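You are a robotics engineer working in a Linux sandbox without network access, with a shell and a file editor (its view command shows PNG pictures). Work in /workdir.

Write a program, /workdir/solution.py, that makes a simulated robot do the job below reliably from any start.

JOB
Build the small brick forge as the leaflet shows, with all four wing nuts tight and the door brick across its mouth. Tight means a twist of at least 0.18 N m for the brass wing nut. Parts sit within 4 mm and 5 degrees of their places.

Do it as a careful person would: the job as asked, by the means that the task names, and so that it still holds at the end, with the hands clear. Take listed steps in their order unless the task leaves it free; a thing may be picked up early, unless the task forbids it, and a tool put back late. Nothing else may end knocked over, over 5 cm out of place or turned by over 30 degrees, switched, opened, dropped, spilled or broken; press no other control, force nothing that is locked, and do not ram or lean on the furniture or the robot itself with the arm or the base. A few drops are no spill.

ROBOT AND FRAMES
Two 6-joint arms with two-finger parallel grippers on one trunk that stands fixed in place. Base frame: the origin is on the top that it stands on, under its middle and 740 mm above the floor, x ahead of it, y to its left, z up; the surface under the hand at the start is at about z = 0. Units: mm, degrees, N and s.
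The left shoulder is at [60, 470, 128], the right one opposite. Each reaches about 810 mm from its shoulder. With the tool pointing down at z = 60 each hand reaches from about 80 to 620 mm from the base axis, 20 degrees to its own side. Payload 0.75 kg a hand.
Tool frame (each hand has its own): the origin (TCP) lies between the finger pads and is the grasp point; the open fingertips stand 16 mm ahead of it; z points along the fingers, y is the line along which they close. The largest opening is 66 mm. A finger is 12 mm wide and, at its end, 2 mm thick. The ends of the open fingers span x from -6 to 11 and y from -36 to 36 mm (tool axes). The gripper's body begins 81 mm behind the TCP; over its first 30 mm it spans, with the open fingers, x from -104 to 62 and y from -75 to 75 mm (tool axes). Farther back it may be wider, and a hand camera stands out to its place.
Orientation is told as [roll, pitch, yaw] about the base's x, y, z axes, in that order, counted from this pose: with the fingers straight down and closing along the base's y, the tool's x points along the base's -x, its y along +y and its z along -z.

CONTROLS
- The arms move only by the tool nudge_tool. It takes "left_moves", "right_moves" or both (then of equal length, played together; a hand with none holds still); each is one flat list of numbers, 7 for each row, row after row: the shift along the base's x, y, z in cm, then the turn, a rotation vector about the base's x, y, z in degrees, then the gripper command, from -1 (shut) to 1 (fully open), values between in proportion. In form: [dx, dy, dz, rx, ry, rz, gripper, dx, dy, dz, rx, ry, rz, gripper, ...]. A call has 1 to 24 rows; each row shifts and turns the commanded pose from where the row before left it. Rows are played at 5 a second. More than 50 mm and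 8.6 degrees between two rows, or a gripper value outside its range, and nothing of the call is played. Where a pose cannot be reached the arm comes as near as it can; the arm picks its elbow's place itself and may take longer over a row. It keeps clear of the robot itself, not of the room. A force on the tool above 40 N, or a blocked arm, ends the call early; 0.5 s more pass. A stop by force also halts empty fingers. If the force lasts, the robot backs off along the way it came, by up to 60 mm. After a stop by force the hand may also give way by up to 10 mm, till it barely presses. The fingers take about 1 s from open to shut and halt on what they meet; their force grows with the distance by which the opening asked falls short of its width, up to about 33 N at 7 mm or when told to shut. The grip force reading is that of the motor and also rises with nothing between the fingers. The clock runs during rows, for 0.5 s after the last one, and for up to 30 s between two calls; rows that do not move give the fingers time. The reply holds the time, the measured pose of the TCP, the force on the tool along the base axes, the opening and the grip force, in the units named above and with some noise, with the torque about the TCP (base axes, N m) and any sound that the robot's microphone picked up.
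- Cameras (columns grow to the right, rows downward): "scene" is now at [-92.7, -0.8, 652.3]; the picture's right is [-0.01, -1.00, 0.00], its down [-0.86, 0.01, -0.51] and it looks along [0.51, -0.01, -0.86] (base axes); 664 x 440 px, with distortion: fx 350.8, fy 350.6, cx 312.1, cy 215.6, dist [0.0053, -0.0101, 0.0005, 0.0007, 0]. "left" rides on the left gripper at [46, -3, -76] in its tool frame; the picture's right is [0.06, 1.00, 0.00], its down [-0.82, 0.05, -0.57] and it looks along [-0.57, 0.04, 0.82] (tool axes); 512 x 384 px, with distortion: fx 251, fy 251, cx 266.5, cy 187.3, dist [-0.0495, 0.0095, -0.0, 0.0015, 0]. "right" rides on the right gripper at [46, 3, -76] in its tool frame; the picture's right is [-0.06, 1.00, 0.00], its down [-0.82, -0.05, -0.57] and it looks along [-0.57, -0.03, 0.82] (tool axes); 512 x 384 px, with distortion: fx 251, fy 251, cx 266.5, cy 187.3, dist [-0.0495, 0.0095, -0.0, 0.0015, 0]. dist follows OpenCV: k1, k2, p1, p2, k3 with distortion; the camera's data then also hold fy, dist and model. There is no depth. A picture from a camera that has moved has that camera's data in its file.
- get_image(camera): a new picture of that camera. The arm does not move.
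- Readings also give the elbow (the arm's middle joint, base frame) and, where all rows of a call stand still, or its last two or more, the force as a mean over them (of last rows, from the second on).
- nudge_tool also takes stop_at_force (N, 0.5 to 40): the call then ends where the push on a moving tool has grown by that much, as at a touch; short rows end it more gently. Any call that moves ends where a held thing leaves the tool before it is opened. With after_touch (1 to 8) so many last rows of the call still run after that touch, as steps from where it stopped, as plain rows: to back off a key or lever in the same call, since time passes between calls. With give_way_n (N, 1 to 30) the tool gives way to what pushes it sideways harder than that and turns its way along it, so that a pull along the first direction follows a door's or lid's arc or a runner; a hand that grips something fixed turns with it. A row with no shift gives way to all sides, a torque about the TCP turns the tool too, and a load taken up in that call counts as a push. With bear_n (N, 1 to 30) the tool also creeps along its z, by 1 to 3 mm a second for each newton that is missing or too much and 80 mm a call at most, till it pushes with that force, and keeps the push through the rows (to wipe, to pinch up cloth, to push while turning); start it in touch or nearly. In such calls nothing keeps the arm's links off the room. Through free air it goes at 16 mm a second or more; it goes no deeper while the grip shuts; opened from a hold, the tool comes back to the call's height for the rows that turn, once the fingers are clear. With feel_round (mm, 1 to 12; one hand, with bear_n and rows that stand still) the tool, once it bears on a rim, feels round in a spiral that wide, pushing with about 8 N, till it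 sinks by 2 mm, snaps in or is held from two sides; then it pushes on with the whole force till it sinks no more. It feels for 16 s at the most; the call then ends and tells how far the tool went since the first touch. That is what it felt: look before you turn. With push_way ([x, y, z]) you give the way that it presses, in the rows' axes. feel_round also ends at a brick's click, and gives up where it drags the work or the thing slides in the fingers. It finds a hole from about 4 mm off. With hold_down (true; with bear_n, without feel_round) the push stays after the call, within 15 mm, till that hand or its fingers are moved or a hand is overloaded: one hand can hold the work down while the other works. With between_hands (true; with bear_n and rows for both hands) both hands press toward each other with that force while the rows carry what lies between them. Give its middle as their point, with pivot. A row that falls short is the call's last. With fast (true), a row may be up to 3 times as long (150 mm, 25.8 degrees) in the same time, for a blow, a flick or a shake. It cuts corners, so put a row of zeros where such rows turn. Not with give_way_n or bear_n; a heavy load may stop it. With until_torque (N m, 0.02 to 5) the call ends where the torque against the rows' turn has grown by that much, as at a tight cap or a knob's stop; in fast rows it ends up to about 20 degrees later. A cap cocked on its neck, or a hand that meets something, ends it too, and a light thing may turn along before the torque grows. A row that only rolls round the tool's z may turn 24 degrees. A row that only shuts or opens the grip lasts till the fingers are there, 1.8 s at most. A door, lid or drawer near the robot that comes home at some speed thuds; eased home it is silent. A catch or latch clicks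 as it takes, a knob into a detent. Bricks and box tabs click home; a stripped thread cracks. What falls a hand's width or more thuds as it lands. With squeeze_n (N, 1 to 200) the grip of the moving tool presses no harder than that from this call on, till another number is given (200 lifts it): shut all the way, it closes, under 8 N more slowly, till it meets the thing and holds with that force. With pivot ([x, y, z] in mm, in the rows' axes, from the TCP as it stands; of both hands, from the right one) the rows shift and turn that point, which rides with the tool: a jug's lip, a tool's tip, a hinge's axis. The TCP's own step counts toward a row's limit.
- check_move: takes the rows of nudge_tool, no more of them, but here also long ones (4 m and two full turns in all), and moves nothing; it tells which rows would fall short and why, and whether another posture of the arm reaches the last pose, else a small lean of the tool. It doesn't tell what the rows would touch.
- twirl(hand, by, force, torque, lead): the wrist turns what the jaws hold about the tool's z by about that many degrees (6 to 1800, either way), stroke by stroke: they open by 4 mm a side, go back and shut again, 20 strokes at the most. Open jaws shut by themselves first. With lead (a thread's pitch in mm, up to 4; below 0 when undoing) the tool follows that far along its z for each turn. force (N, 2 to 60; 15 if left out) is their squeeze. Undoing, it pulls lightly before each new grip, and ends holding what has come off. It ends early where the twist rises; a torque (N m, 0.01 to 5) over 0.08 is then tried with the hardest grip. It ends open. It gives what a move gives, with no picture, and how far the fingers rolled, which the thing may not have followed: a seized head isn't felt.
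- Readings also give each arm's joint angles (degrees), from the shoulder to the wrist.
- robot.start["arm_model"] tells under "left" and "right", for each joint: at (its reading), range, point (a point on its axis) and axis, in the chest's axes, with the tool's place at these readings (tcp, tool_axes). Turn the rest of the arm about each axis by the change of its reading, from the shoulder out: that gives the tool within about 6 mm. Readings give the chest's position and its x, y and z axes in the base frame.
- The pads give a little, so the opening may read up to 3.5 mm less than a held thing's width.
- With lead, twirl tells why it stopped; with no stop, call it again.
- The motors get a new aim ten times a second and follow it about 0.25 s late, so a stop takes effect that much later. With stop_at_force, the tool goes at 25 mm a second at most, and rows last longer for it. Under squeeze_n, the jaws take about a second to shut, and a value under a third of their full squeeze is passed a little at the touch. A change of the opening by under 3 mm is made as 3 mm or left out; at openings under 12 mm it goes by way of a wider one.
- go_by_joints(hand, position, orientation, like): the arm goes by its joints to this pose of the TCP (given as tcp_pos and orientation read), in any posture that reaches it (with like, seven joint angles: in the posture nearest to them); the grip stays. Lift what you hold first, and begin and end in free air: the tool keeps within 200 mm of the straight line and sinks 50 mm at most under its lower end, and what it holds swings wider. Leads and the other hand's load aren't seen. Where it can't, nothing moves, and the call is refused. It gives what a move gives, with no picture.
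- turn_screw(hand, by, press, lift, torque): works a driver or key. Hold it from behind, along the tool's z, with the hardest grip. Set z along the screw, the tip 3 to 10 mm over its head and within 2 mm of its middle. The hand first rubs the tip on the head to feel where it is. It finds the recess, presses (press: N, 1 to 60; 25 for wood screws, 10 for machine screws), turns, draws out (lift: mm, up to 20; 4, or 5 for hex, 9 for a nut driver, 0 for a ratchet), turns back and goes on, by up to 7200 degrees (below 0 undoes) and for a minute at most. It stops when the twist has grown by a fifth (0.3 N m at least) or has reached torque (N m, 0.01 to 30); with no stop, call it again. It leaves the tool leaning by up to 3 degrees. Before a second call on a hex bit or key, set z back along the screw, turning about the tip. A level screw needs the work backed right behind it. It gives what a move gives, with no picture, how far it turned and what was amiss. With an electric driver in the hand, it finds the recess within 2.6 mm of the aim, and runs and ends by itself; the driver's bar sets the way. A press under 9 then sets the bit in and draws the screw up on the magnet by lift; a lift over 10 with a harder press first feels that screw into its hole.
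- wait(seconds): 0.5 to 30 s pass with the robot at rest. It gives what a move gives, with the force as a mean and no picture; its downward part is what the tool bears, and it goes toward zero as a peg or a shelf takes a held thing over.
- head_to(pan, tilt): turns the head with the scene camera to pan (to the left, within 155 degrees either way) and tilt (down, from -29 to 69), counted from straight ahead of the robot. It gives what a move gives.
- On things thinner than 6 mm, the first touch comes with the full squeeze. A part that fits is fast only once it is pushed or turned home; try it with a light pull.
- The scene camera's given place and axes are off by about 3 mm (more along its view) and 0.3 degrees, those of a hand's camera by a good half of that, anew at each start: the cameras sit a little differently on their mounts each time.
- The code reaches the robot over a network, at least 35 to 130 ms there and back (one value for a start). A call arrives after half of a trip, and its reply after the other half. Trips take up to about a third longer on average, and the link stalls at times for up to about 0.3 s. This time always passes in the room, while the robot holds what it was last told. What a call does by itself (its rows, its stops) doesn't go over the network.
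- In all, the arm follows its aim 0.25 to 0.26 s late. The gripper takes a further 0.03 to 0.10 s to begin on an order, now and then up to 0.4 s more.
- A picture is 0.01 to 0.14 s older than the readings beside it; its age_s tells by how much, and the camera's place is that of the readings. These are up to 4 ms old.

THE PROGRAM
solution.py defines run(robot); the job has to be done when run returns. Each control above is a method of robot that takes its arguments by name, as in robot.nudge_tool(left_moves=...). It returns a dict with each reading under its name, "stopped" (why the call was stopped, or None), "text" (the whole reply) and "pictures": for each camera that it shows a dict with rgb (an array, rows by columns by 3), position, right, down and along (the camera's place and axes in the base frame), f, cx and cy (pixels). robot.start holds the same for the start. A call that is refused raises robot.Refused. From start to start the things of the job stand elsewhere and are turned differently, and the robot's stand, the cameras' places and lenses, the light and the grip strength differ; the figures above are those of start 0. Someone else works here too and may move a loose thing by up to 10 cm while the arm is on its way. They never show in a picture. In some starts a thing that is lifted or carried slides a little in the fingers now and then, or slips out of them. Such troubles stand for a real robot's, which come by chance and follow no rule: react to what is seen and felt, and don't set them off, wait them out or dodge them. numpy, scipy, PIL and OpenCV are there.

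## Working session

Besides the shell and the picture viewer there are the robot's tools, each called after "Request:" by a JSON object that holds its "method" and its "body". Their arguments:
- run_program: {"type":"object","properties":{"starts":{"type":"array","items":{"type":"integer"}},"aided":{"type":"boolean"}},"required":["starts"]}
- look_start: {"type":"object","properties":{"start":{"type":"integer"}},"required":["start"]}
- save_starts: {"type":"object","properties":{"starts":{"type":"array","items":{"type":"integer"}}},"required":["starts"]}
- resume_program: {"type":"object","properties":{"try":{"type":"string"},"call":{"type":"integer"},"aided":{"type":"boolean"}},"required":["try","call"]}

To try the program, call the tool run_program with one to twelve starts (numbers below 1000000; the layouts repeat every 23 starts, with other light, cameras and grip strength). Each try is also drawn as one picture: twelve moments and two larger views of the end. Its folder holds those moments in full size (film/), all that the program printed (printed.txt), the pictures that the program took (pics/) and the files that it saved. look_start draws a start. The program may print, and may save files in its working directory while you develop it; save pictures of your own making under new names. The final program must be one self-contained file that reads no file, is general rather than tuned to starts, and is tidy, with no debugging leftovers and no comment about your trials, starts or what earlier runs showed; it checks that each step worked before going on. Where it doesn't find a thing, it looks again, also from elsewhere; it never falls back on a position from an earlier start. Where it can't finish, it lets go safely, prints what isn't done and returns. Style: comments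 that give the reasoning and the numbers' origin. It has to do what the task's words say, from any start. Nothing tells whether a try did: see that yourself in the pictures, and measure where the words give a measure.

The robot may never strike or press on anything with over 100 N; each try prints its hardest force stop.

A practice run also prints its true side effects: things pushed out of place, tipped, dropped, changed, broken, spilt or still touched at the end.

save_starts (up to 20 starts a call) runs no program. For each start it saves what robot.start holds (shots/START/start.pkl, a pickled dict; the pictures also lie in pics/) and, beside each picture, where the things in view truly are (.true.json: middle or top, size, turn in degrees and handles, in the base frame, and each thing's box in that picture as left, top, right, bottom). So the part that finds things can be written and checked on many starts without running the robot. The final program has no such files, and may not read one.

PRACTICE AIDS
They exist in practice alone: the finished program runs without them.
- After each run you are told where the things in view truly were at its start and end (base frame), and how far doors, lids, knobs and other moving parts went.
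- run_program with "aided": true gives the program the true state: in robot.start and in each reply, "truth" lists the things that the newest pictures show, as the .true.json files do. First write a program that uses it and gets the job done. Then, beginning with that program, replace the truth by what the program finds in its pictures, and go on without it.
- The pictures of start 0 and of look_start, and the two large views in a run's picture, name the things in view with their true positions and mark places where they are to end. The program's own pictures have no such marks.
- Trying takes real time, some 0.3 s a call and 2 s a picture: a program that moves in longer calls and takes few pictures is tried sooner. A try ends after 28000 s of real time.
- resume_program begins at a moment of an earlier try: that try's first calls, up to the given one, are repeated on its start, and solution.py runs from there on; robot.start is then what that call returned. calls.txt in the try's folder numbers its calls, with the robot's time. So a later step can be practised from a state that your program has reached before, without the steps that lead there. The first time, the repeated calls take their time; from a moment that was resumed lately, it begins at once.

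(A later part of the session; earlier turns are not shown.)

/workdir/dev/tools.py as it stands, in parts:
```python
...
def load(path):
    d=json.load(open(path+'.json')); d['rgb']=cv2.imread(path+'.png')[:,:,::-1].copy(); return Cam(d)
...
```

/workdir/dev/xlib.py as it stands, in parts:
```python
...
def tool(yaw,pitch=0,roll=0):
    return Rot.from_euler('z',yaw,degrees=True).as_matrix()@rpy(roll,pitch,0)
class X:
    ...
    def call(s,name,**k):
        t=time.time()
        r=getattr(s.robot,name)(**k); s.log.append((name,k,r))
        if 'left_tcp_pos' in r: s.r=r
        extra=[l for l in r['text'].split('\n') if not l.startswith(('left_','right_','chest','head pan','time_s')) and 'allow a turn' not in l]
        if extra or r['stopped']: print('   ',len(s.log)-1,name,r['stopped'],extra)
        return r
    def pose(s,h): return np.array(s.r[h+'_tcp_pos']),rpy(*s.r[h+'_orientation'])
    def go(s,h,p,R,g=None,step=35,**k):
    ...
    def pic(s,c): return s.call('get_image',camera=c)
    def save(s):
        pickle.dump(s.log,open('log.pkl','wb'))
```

View /workdir/tmp/a.png

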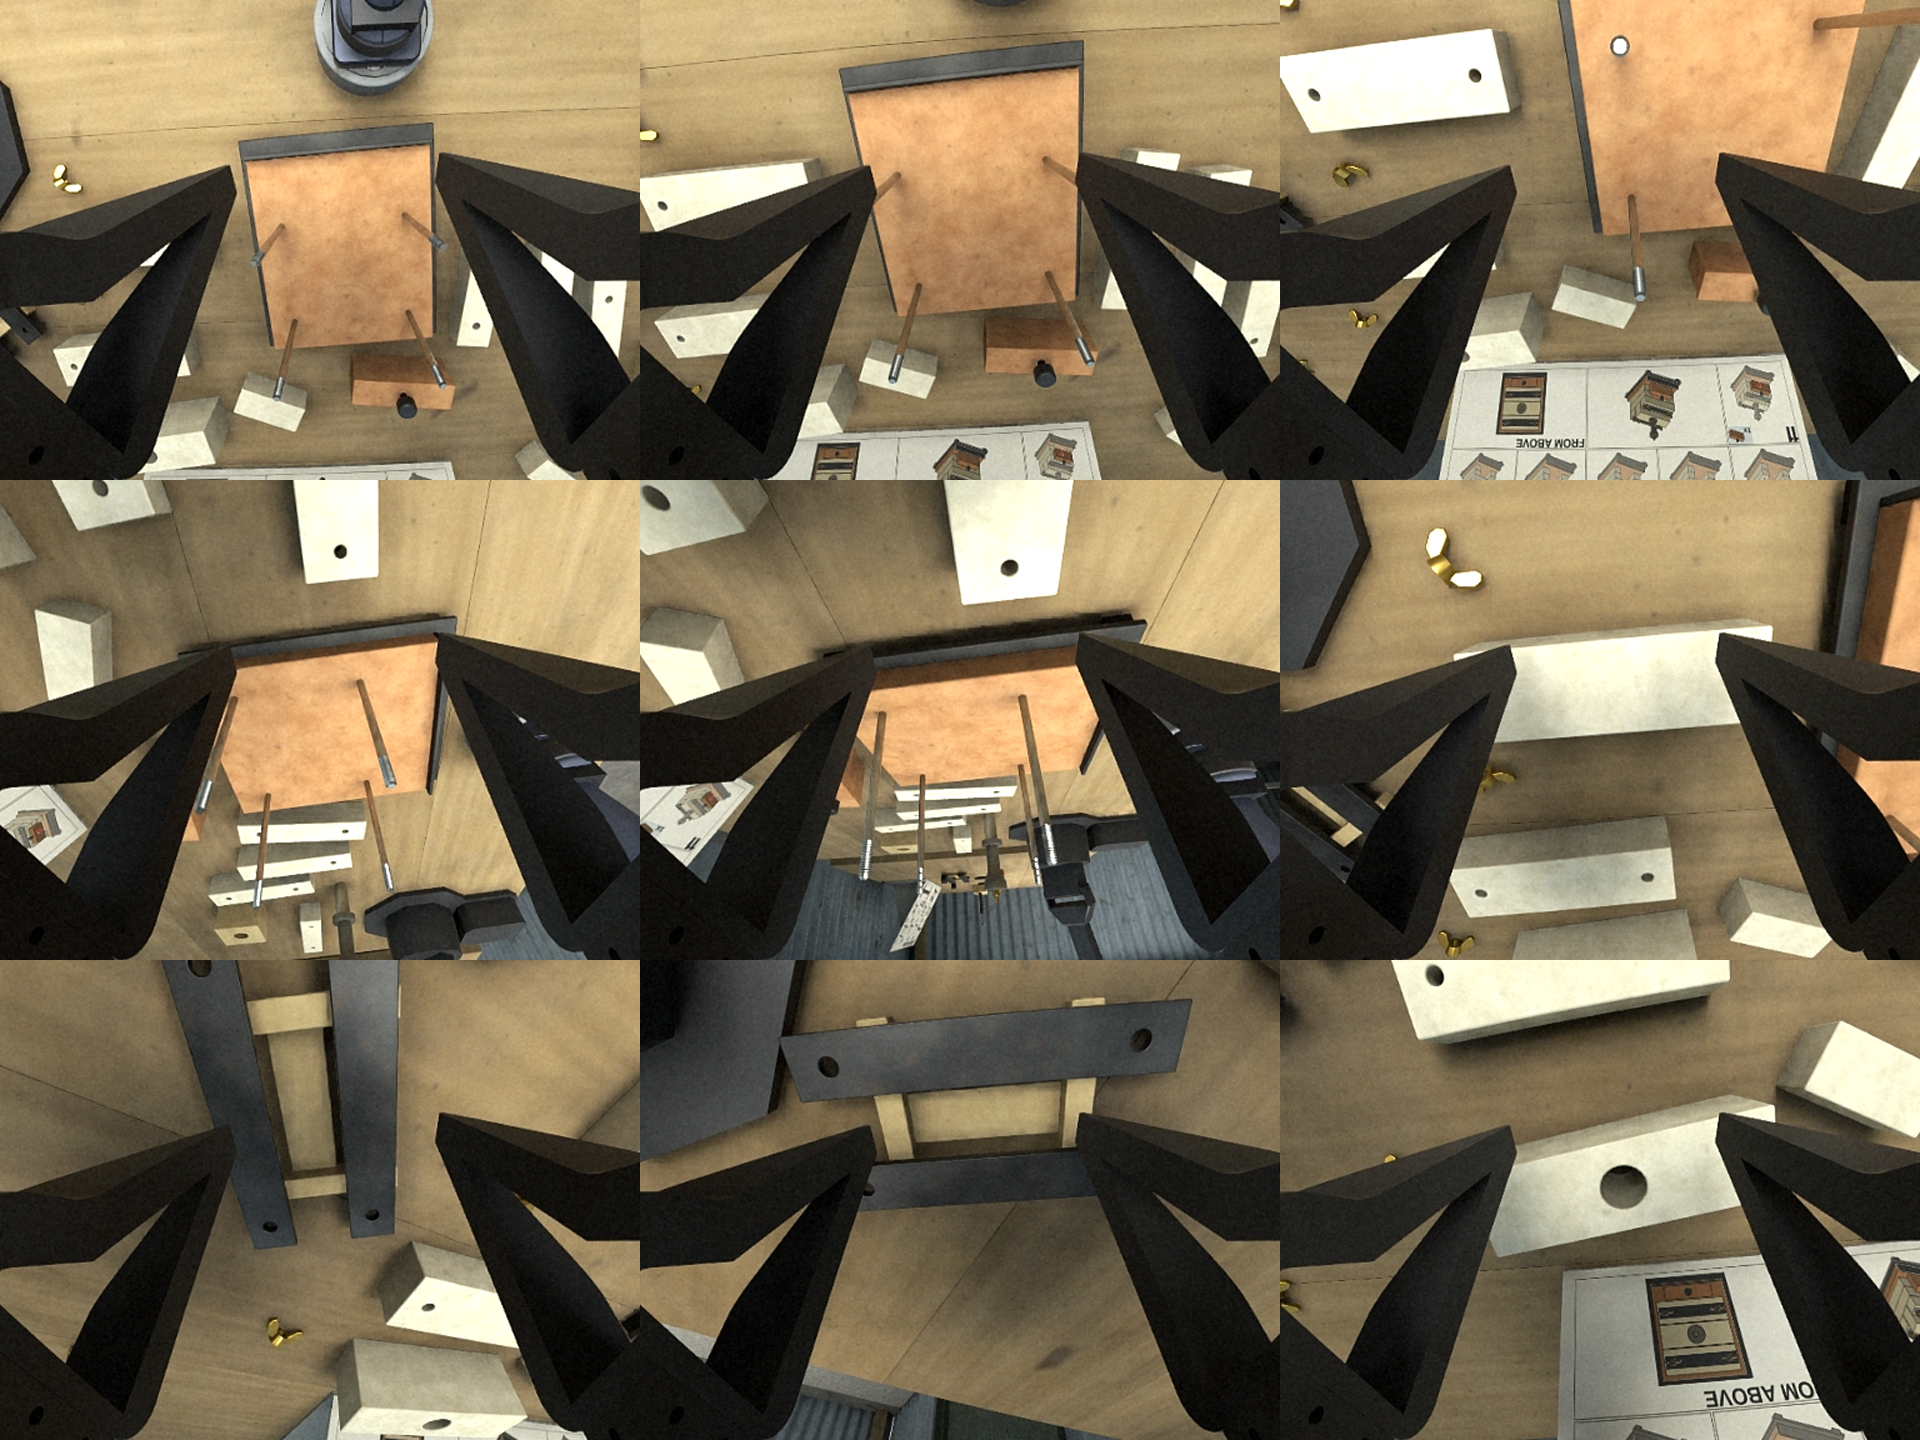

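View /workdir/tmp/b.png

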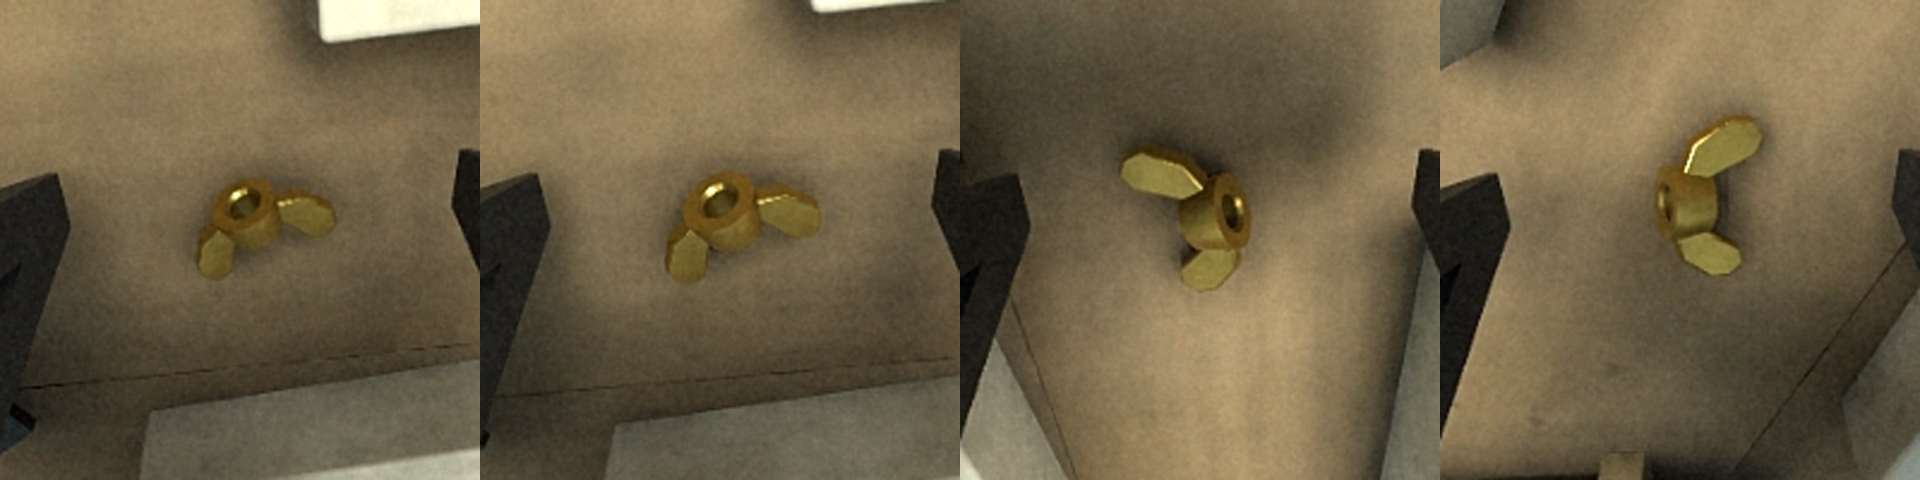

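View /workdir/tmp/c.png

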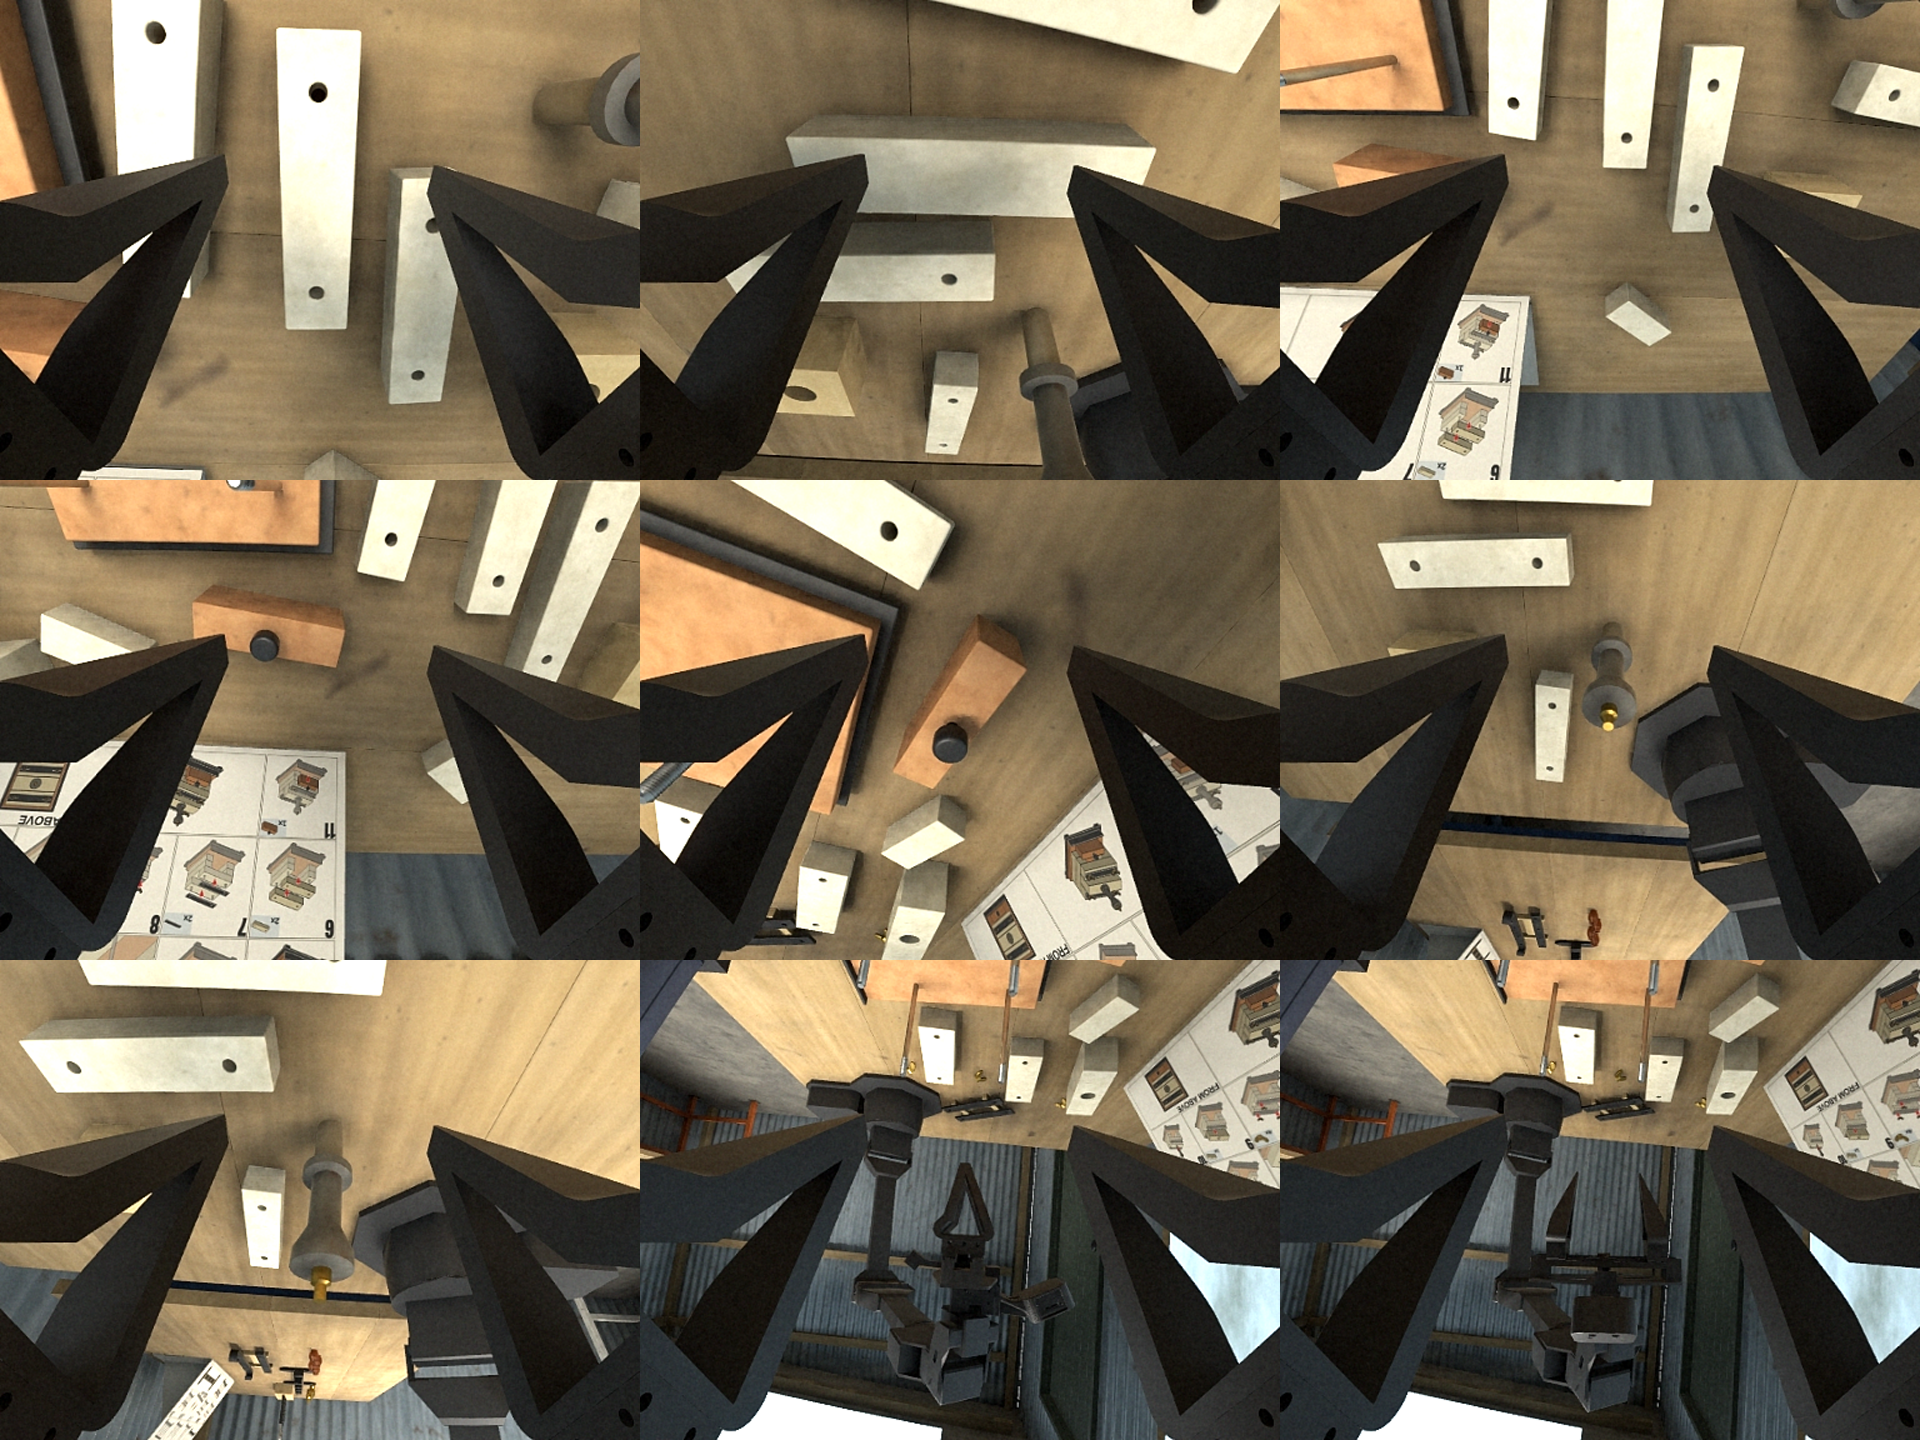

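```bash
cd /workdir/dev; cat > kin.py <<'E'
import numpy as np
from scipy.spatial.transform import Rotation as Rot
R0=np.diag([-1.,1,-1])
def rpy(o): return Rot.from_euler('xyz',o,degrees=True).as_matrix()@R0
IDX=[0,1,3,4,5,6]
class Kin:
    def __init__(s,m,chest):
        s.q0=np.array(m['at'])[IDX]; s.pt=np.array(m['point'])[IDX]+chest; s.ax=np.array(m['axis'])[IDX]
        s.ax/=np.linalg.norm(s.ax,axis=1)[:,None]
        s.p0=np.array(m['tcp'])+chest; s.Rt=np.array(m['tool_axes']).T
    def fk(s,q,full=False):
        R=np.eye(3);t=np.zeros(3);P=[];A=[]
        for i in range(6):
            P.append(R@s.pt[i]+t);A.append(R@s.ax[i])
            Ri=Rot.from_rotvec(s.ax[i]*np.radians(q[i]-s.q0[i])).as_matrix()
            t=t+R@(s.pt[i]-Ri@s.pt[i]);R=R@Ri
        p=R@s.p0+t
        if full:
            P=np.array(P);A=np.array(A)
            return p,R@s.Rt,np.vstack([np.cross(A,p-P).T,A.T]),P,A
        return p,R@s.Rt
    def ik(s,p,R,q):
        q=np.array(q,float)
        for _ in range(30):
            p1,R1,J,_,_=s.fk(q,True)
            e=np.r_[p-p1,Rot.from_matrix(R@R1.T).as_rotvec()]
            q+=np.degrees(np.linalg.solve(J,e))
            if np.abs(e).max()<1e-6:break
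        return q
E
python3 -c "
from tools import *
from kin import *
L=pickle.load(open('../runs/005_start0/log.pkl','rb'))
s=L[0][2]
for h in ('right','left'):
    K=Kin(s['arm_model'][h],np.array(s['chest position']))
    z=K.fk([0,0,90,0,90,0],True); print(z[0],z[1],z[3],z[4])
    p=np.array(s[h+'_tcp_pos']);R=rpy(s[h+'_orientation']); qp=np.array(s[h+'_joint angles'])[IDX]
    for i,(n,k,r) in enumerate(L):
        if h+'_moves' in k:
            for row in np.array(k[h+'_moves']).reshape(-1,7):
                p=p+row[:3]*10;R=Rot.from_rotvec(row[3:6],degrees=True).as_matrix()@R
            q=np.array(r[h+'_joint angles'])[IDX]
            pm,Rm=np.array(r[h+'_tcp_pos']),rpy(r[h+'_orientation'])
            qm=K.ik(pm,Rm,q); qc=K.ik(p,R,q)
            J=K.fk(qm,True)[2]; F=np.array(r.get(h+'_mean force',r[h+'_contact_force']))
            tau=J[:3].T@F/1000+J[3:].T@np.array(r[h+'_wrist_torque'])
            print(i,'fkerr',np.abs(qm-q).max().round(2),'dq',(qm-qp).round(0),'lag',qc-qm,'tau',tau); qp=qm
"
```

```text
[ 419.52 -470.03  228.33] [[-1.  0.  0.]
 [ 0.  1.  0.]
 [-0.  0. -1.]] [[  60.   -470.1    80.  ]
 [  60.   -470.1   128.  ]
 [ 119.56 -470.07  428.08]
 [ 319.51 -470.09  428.06]
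 [ 419.52 -470.14  428.05]
 [ 419.51 -470.12  323.23]] [[ 0.  0.  1.]
 [ 0.  1.  0.]
 [ 0.  1.  0.]
 [ 1.  0. -0.]
 [-0.  1.  0.]
 [-0.  0. -1.]]
2 fkerr 0.07 dq [-13. -19.  28.   0.  -9. -12.] lag [-0.07 -0.74  0.57 -0.1  -0.32 -0.08] tau [ 0.04 -0.25 -2.8  -0.05 -1.68  0.03]
3 fkerr 0.06 dq [-12.  15.  -6. -15. -29.  -8.] lag [ 0.21  0.5  -0.62 -1.08 -0.47  0.58] tau [-0.39  1.    3.24  0.29  2.25  0.  ]
5 fkerr 0.08 dq [  8.  13. -21.  -3.   9.   5.] lag [ 0.17  0.61 -1.04 -0.74  0.33  1.  ] tau [-0.75  1.37  3.5   0.24  2.5  -0.03]
7 fkerr 0.08 dq [  6.  12. -21.  -1.  10.   3.] lag [-0.03  1.55 -3.17 -0.65  1.54  0.46] tau [-0.82  2.21  3.77  0.27  3.22 -0.02]
9 fkerr 0.06 dq [ -0.  -0.  14.  -1. -12.   4.] lag [ 0.01 -0.78 -1.33 -0.57  0.99  0.65] tau [ 1.32 -0.64 -4.05 -0.01 -3.68  0.01]
11 fkerr 0.06 dq [ -6. -16.  24.   1. -11.  -3.] lag [ 0.23 -0.78 -0.57 -0.5   0.36  0.49] tau [ 0.77 -0.18 -3.27 -0.09 -2.37  0.04]
13 fkerr 0.04 dq [ -8. -10.  16.   2.  -8.  -7.] lag [ 0.36 -0.55 -0.2  -0.68 -0.13  0.89] tau [ 0.63  0.05 -2.94 -0.18 -1.92 -0.01]
15 fkerr 0.09 dq [ 0.  2.  5. -2. -8.  3.] lag [ 0.45  1.   -0.3  -1.02  0.    1.27] tau [-0.01 -1.56 -1.49 -0.14 -0.27  0.02]
17 fkerr 0.05 dq [ 10.  14. -18.  -1.   9.   8.] lag [ 0.27  1.09 -2.1  -0.63  1.3   0.74] tau [-0.66  0.88  3.16  0.33  1.91  0.04]
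19 fkerr 0.06 dq [ -7. -13.  -9.  20.  40. -15.] lag [ 0.19 -0.83 -0.15 -0.27 -0.45  0.24] tau [-0.04  1.75  1.02 -0.07 -0.33  0.02]
20 fkerr 0.05 dq [35.  2. -3. 19.  4. 38.] lag [ 0.03  0.81 -1.    0.48  0.08  0.27] tau [ 0.82  0.84  3.09 -0.21  2.33  0.02]
22 fkerr 0.09 dq [-0.  1.  5. -8. -8. -2.] lag [ 0.05  0.63  0.41  0.01 -0.27 -0.23] tau [-0.11 -1.32 -1.18  0.17 -0.09  0.05]
24 fkerr 0.1 dq [ -6.  -9.  17. -10.  -8.  -6.] lag [ 0.21 -0.12 -0.6  -0.12  0.27  0.13] tau [-0.1  -0.24 -3.07  0.03 -1.91  0.04]
26 fkerr 0.1 dq [ -4. -14.  18.   1.  -3. -94.] lag [ 0.71 -0.37  0.86 -1.15 -1.7   0.9 ] tau [-0.05 -0.21 -2.1   0.08 -1.49  0.04]
28 fkerr 0.12 dq [ -9. -12.  28.  14. -33. -17.] lag [ 0.96 -0.17  1.05 -1.15 -2.54  1.53] tau [-0.04  0.02 -2.    0.1  -1.02 -0.05]
30 fkerr 0.13 dq [  8.   5. -25. -16.  36.  62.] lag [ 0.66  0.6  -0.03 -0.64 -0.74  0.94] tau [-0.05  0.48  2.46  0.    1.06 -0.04]
31 fkerr 0.13 dq [ -4.  -1.  23.  10. -17.  37.] lag [ 0.34  1.    0.3   0.18 -1.17  0.57] tau [-0.07 -0.12 -2.02  0.02 -0.93 -0.07]
33 fkerr 0.17 dq [-22.  -3.  13.  -8. -16. -18.] lag [ 1.19  1.49  0.11 -0.84 -1.31  1.6 ] tau [-0.05 -0.4  -1.97  0.05 -0.76  0.02]
35 fkerr 0.06 dq [-0.  3.  0. -1. -4. -0.] lag [ 1.14  2.29 -0.06 -1.01 -1.37  1.93] tau [ 0.15 -0.77 -1.25  0.12 -0.08  0.01]
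37 fkerr 0.04 dq [ -2.   1.  -0.  -0.   1. -92.] lag [ 1.27  0.89  0.34 -1.25 -2.42  2.13] tau [ 0.09  0.68  2.36 -0.02  1.08 -0.02]
39 fkerr 0.14 dq [  2.   1.  -2.  -0.   2. 152.] lag [ 0.04  1.86 -0.98  0.62 -0.64 -0.19] tau [-0.04  0.51  2.19 -0.09  1.05 -0.04]
41 fkerr 0.09 dq [ -37.  -16.    5.    1.   11. -129.] lag [ 1.73  0.67  0.63 -1.3  -2.51  2.27] tau [ 0.05  0.59  0.49  0.1  -0.56  0.02]
43 fkerr 0.06 dq [ 0.  1.  1. -2. -3. 90.] lag [ 1.18  2.36  0.23 -0.58 -1.69  2.01] tau [ 0.04 -0.62 -1.16  0.05  0.02  0.01]
45 fkerr 0.12 dq [ 27.  40. -55.   5.  25. -31.] lag [ 0.87  0.89 -0.83 -0.69 -0.32  0.64] tau [0.17 0.73 2.61 0.02 1.44 0.02]
47 fkerr 0.12 dq [  0.  -1. -19.   0.  20.   1.] lag [ 0.8  -0.47 -0.6  -0.74 -0.18  0.7 ] tau [ 0.    1.47  1.02 -0.01 -0.29 -0.01]
49 fkerr 0.1 dq [  7. -27.  24.  -5.  -8.   7.] lag [ 1.01 -0.06  0.64 -0.81 -0.82  1.06] tau [ 0.   -0.28 -2.33  0.01 -1.13 -0.07]
70 fkerr 0.08 dq [ 26.  20. -21.  -0.   1.  26.] lag [ 0.1   1.32 -1.8  -0.07  0.9   0.38] tau [ 0.11  0.9   2.89  0.13  1.48 -0.03]
73 fkerr 0.15 dq [ -1.   2.  -3.   1.   3. -90.] lag [ 0.47 -0.    0.11 -1.2  -1.27  0.4 ] tau [0.16 0.89 2.96 0.14 1.66 0.02]
76 fkerr 0.12 dq [  0.   0.  -0.  -1.   1. 172.] lag [-0.58  0.57 -0.44  1.16 -0.79 -0.18] tau [ 0.61  0.61  2.01  0.3   0.99 -0.01]
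77 fkerr 0.07 dq [ 0.  0. -0.  0. -0.  8.] lag [-0.64  0.47 -0.3   1.21 -0.91 -0.12] tau [ 0.04  0.29  1.2  -0.05  0.84 -0.01]
[419.65 469.91 228.32] [[-1. -0.  0.]
 [-0.  1. -0.]
 [-0.  0. -1.]] [[ 60.   469.9   80.  ]
 [ 60.   469.9  128.  ]
 [119.55 469.86 428.03]
 [319.54 469.87 428.  ]
 [419.52 469.94 428.04]
 [419.58 469.93 323.33]] [[ 0.  0. -1.]
 [-0.  1.  0.]
 [-0.  1. -0.]
 [-1.  0. -0.]
 [ 0.  1.  0.]
 [-0.  0.  1.]]
1 fkerr 0.06 dq [ -8. -24.  13.   0.  10.  -8.] lag [-0.37 -0.77  1.13 -0.08 -0.29 -0.59] tau [ 0.09 -0.18 -2.21  0.06 -1.44  0.03]
50 fkerr 0.1 dq [ 15.  12.  -1.  -0. -10.  14.] lag [ 0.11  0.35 -0.37 -0.06 -0.26  0.  ] tau [ 0.11  0.76  2.62  0.19  1.48 -0.03]
51 fkerr 0.07 dq [ -6.  12.  17.  12. -20. -10.] lag [-0.18  1.26 -0.45  0.5   0.06 -0.47] tau [ 0.18 -1.   -1.03  0.11  0.08 -0.05]
53 fkerr 0.09 dq [  6.   1.   1. -12. -11. 100.] lag [-0.37  0.17  0.19  0.93 -1.61 -0.82] tau [-0.2   0.49  2.62 -0.02  1.32  0.01]
55 fkerr 0.05 dq [ -3.  -3. -20.   1.  24. -93.] lag [-0.3  -0.22 -0.51  0.26  0.04 -0.4 ] tau [0.15 1.31 1.57 0.08 0.17 0.04]
57 fkerr 0.06 dq [  5.  20. -29.  -1.   7.   5.] lag [-0.06  0.28 -0.72  0.34  0.27  0.06] tau [-0.07  1.01  2.98  0.06  1.94  0.03]
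59 fkerr 0.07 dq [ -5.  -0.  13.   1. -12. -75.] lag [ 0.33  0.28  0.16 -0.91 -0.5   0.39] tau [-0.02 -1.38 -1.18  0.07 -0.12  0.02]
61 fkerr 0.06 dq [ -4. -21.  12.  -1.  10.  66.] lag [-0.08 -0.99  1.08 -0.11 -0.73 -0.06] tau [ 0.07  0.25 -2.54  0.05 -1.82 -0.01]
63 fkerr 0.1 dq [ 11. -18.  19.  -1.  -0. 101.] lag [-0.51 -1.29  1.62  0.94 -1.63 -0.4 ] tau [ 0.02 -0.09 -2.19 -0.07 -1.53  0.01]
65 fkerr 0.11 dq [ 5. 13.  3. -4. -5.  7.] lag [-0.16 -0.    1.25  0.53 -1.55 -0.25] tau [ 0.04 -0.83 -1.15  0.04 -0.    0.02]
67 fkerr 0.08 dq [ -3. -10.  -9.   5.   8. -50.] lag [-0.79 -0.88  0.38  1.14 -0.88 -0.72] tau [ 0.02  1.21  1.14 -0.07 -0.27  0.05]
69 fkerr 0.09 dq [ -17.   -4.    7.   41.  -35. -164.] lag [ 0.65 -0.39  0.16 -0.68 -1.32  0.32] tau [ 0.74  0.43  2.27 -0.46  1.2  -0.02]
```

```bash
cd /workdir; cat > dev/x2.py <<'E'
def run(robot):
    x=X(robot); t0=time.time()
    s=robot.start; h='right'
    K=Kin(s['arm_model'][h],np.array(s['chest position']))
    import os; print(os.getcwd(), os.cpu_count(), time.strftime('%X'))
    def meas():
        p,R=x.pose(h); return K.ik(p,R,np.array(x.r[h+'_joint angles'])[IDX])
    try:
        x.go('left',[250,400,300],tool(0))
        x.go('right',[300,-200,260],tool(0))
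        for P in ([300,-200,260],[330,-60,200]):
            x.go('right',P,tool(0))
            qc=meas()
            def step(dq,n=1,still=1):
                nonlocal qc
                rows=[]
                for i in range(n):
                    p0,Ra=K.fk(qc); qc=qc+np.array(dq)/n; p1,Rb=K.fk(qc)
                    rows+=[*((p1-p0)/10),*Rot.from_matrix(Rb@Ra.T).as_rotvec(degrees=True),1]
                t=time.time()
                r=x.call('nudge_tool',right_moves=[float(v) for v in rows]+[0,0,0,0,0,0,1]*still)
                print('dq',np.array(dq)*np.ones(6),'lag',qc-meas(),r['right_contact_force'],r['right_wrist_torque'],r['time_s'],round(time.time()-t,2))
            step(np.ones(6)*2,2)
            for i in range(8): step(-np.ones(6)*.25)
            for i in range(2): step(-np.ones(6)*1)
            for i in range(8): step(np.ones(6)*.25)
            for i in range(3): step(np.zeros(6),1,5)
            t=time.time(); x.call('wait',seconds=10); print('wait',qc-meas(),time.time()-t)
            t=time.time(); x.pic('right'); print('pic',time.time()-t)
            t=time.time(); x.pic('scene'); print('pic',time.time()-t)
        print(time.time()-t0, time.strftime('%X'))
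    finally: x.save()
E
(cat dev/xlib.py; sed -n '5,$p' dev/kin.py; cat dev/x2.py) > solution.py
```

```text
(no output)
```

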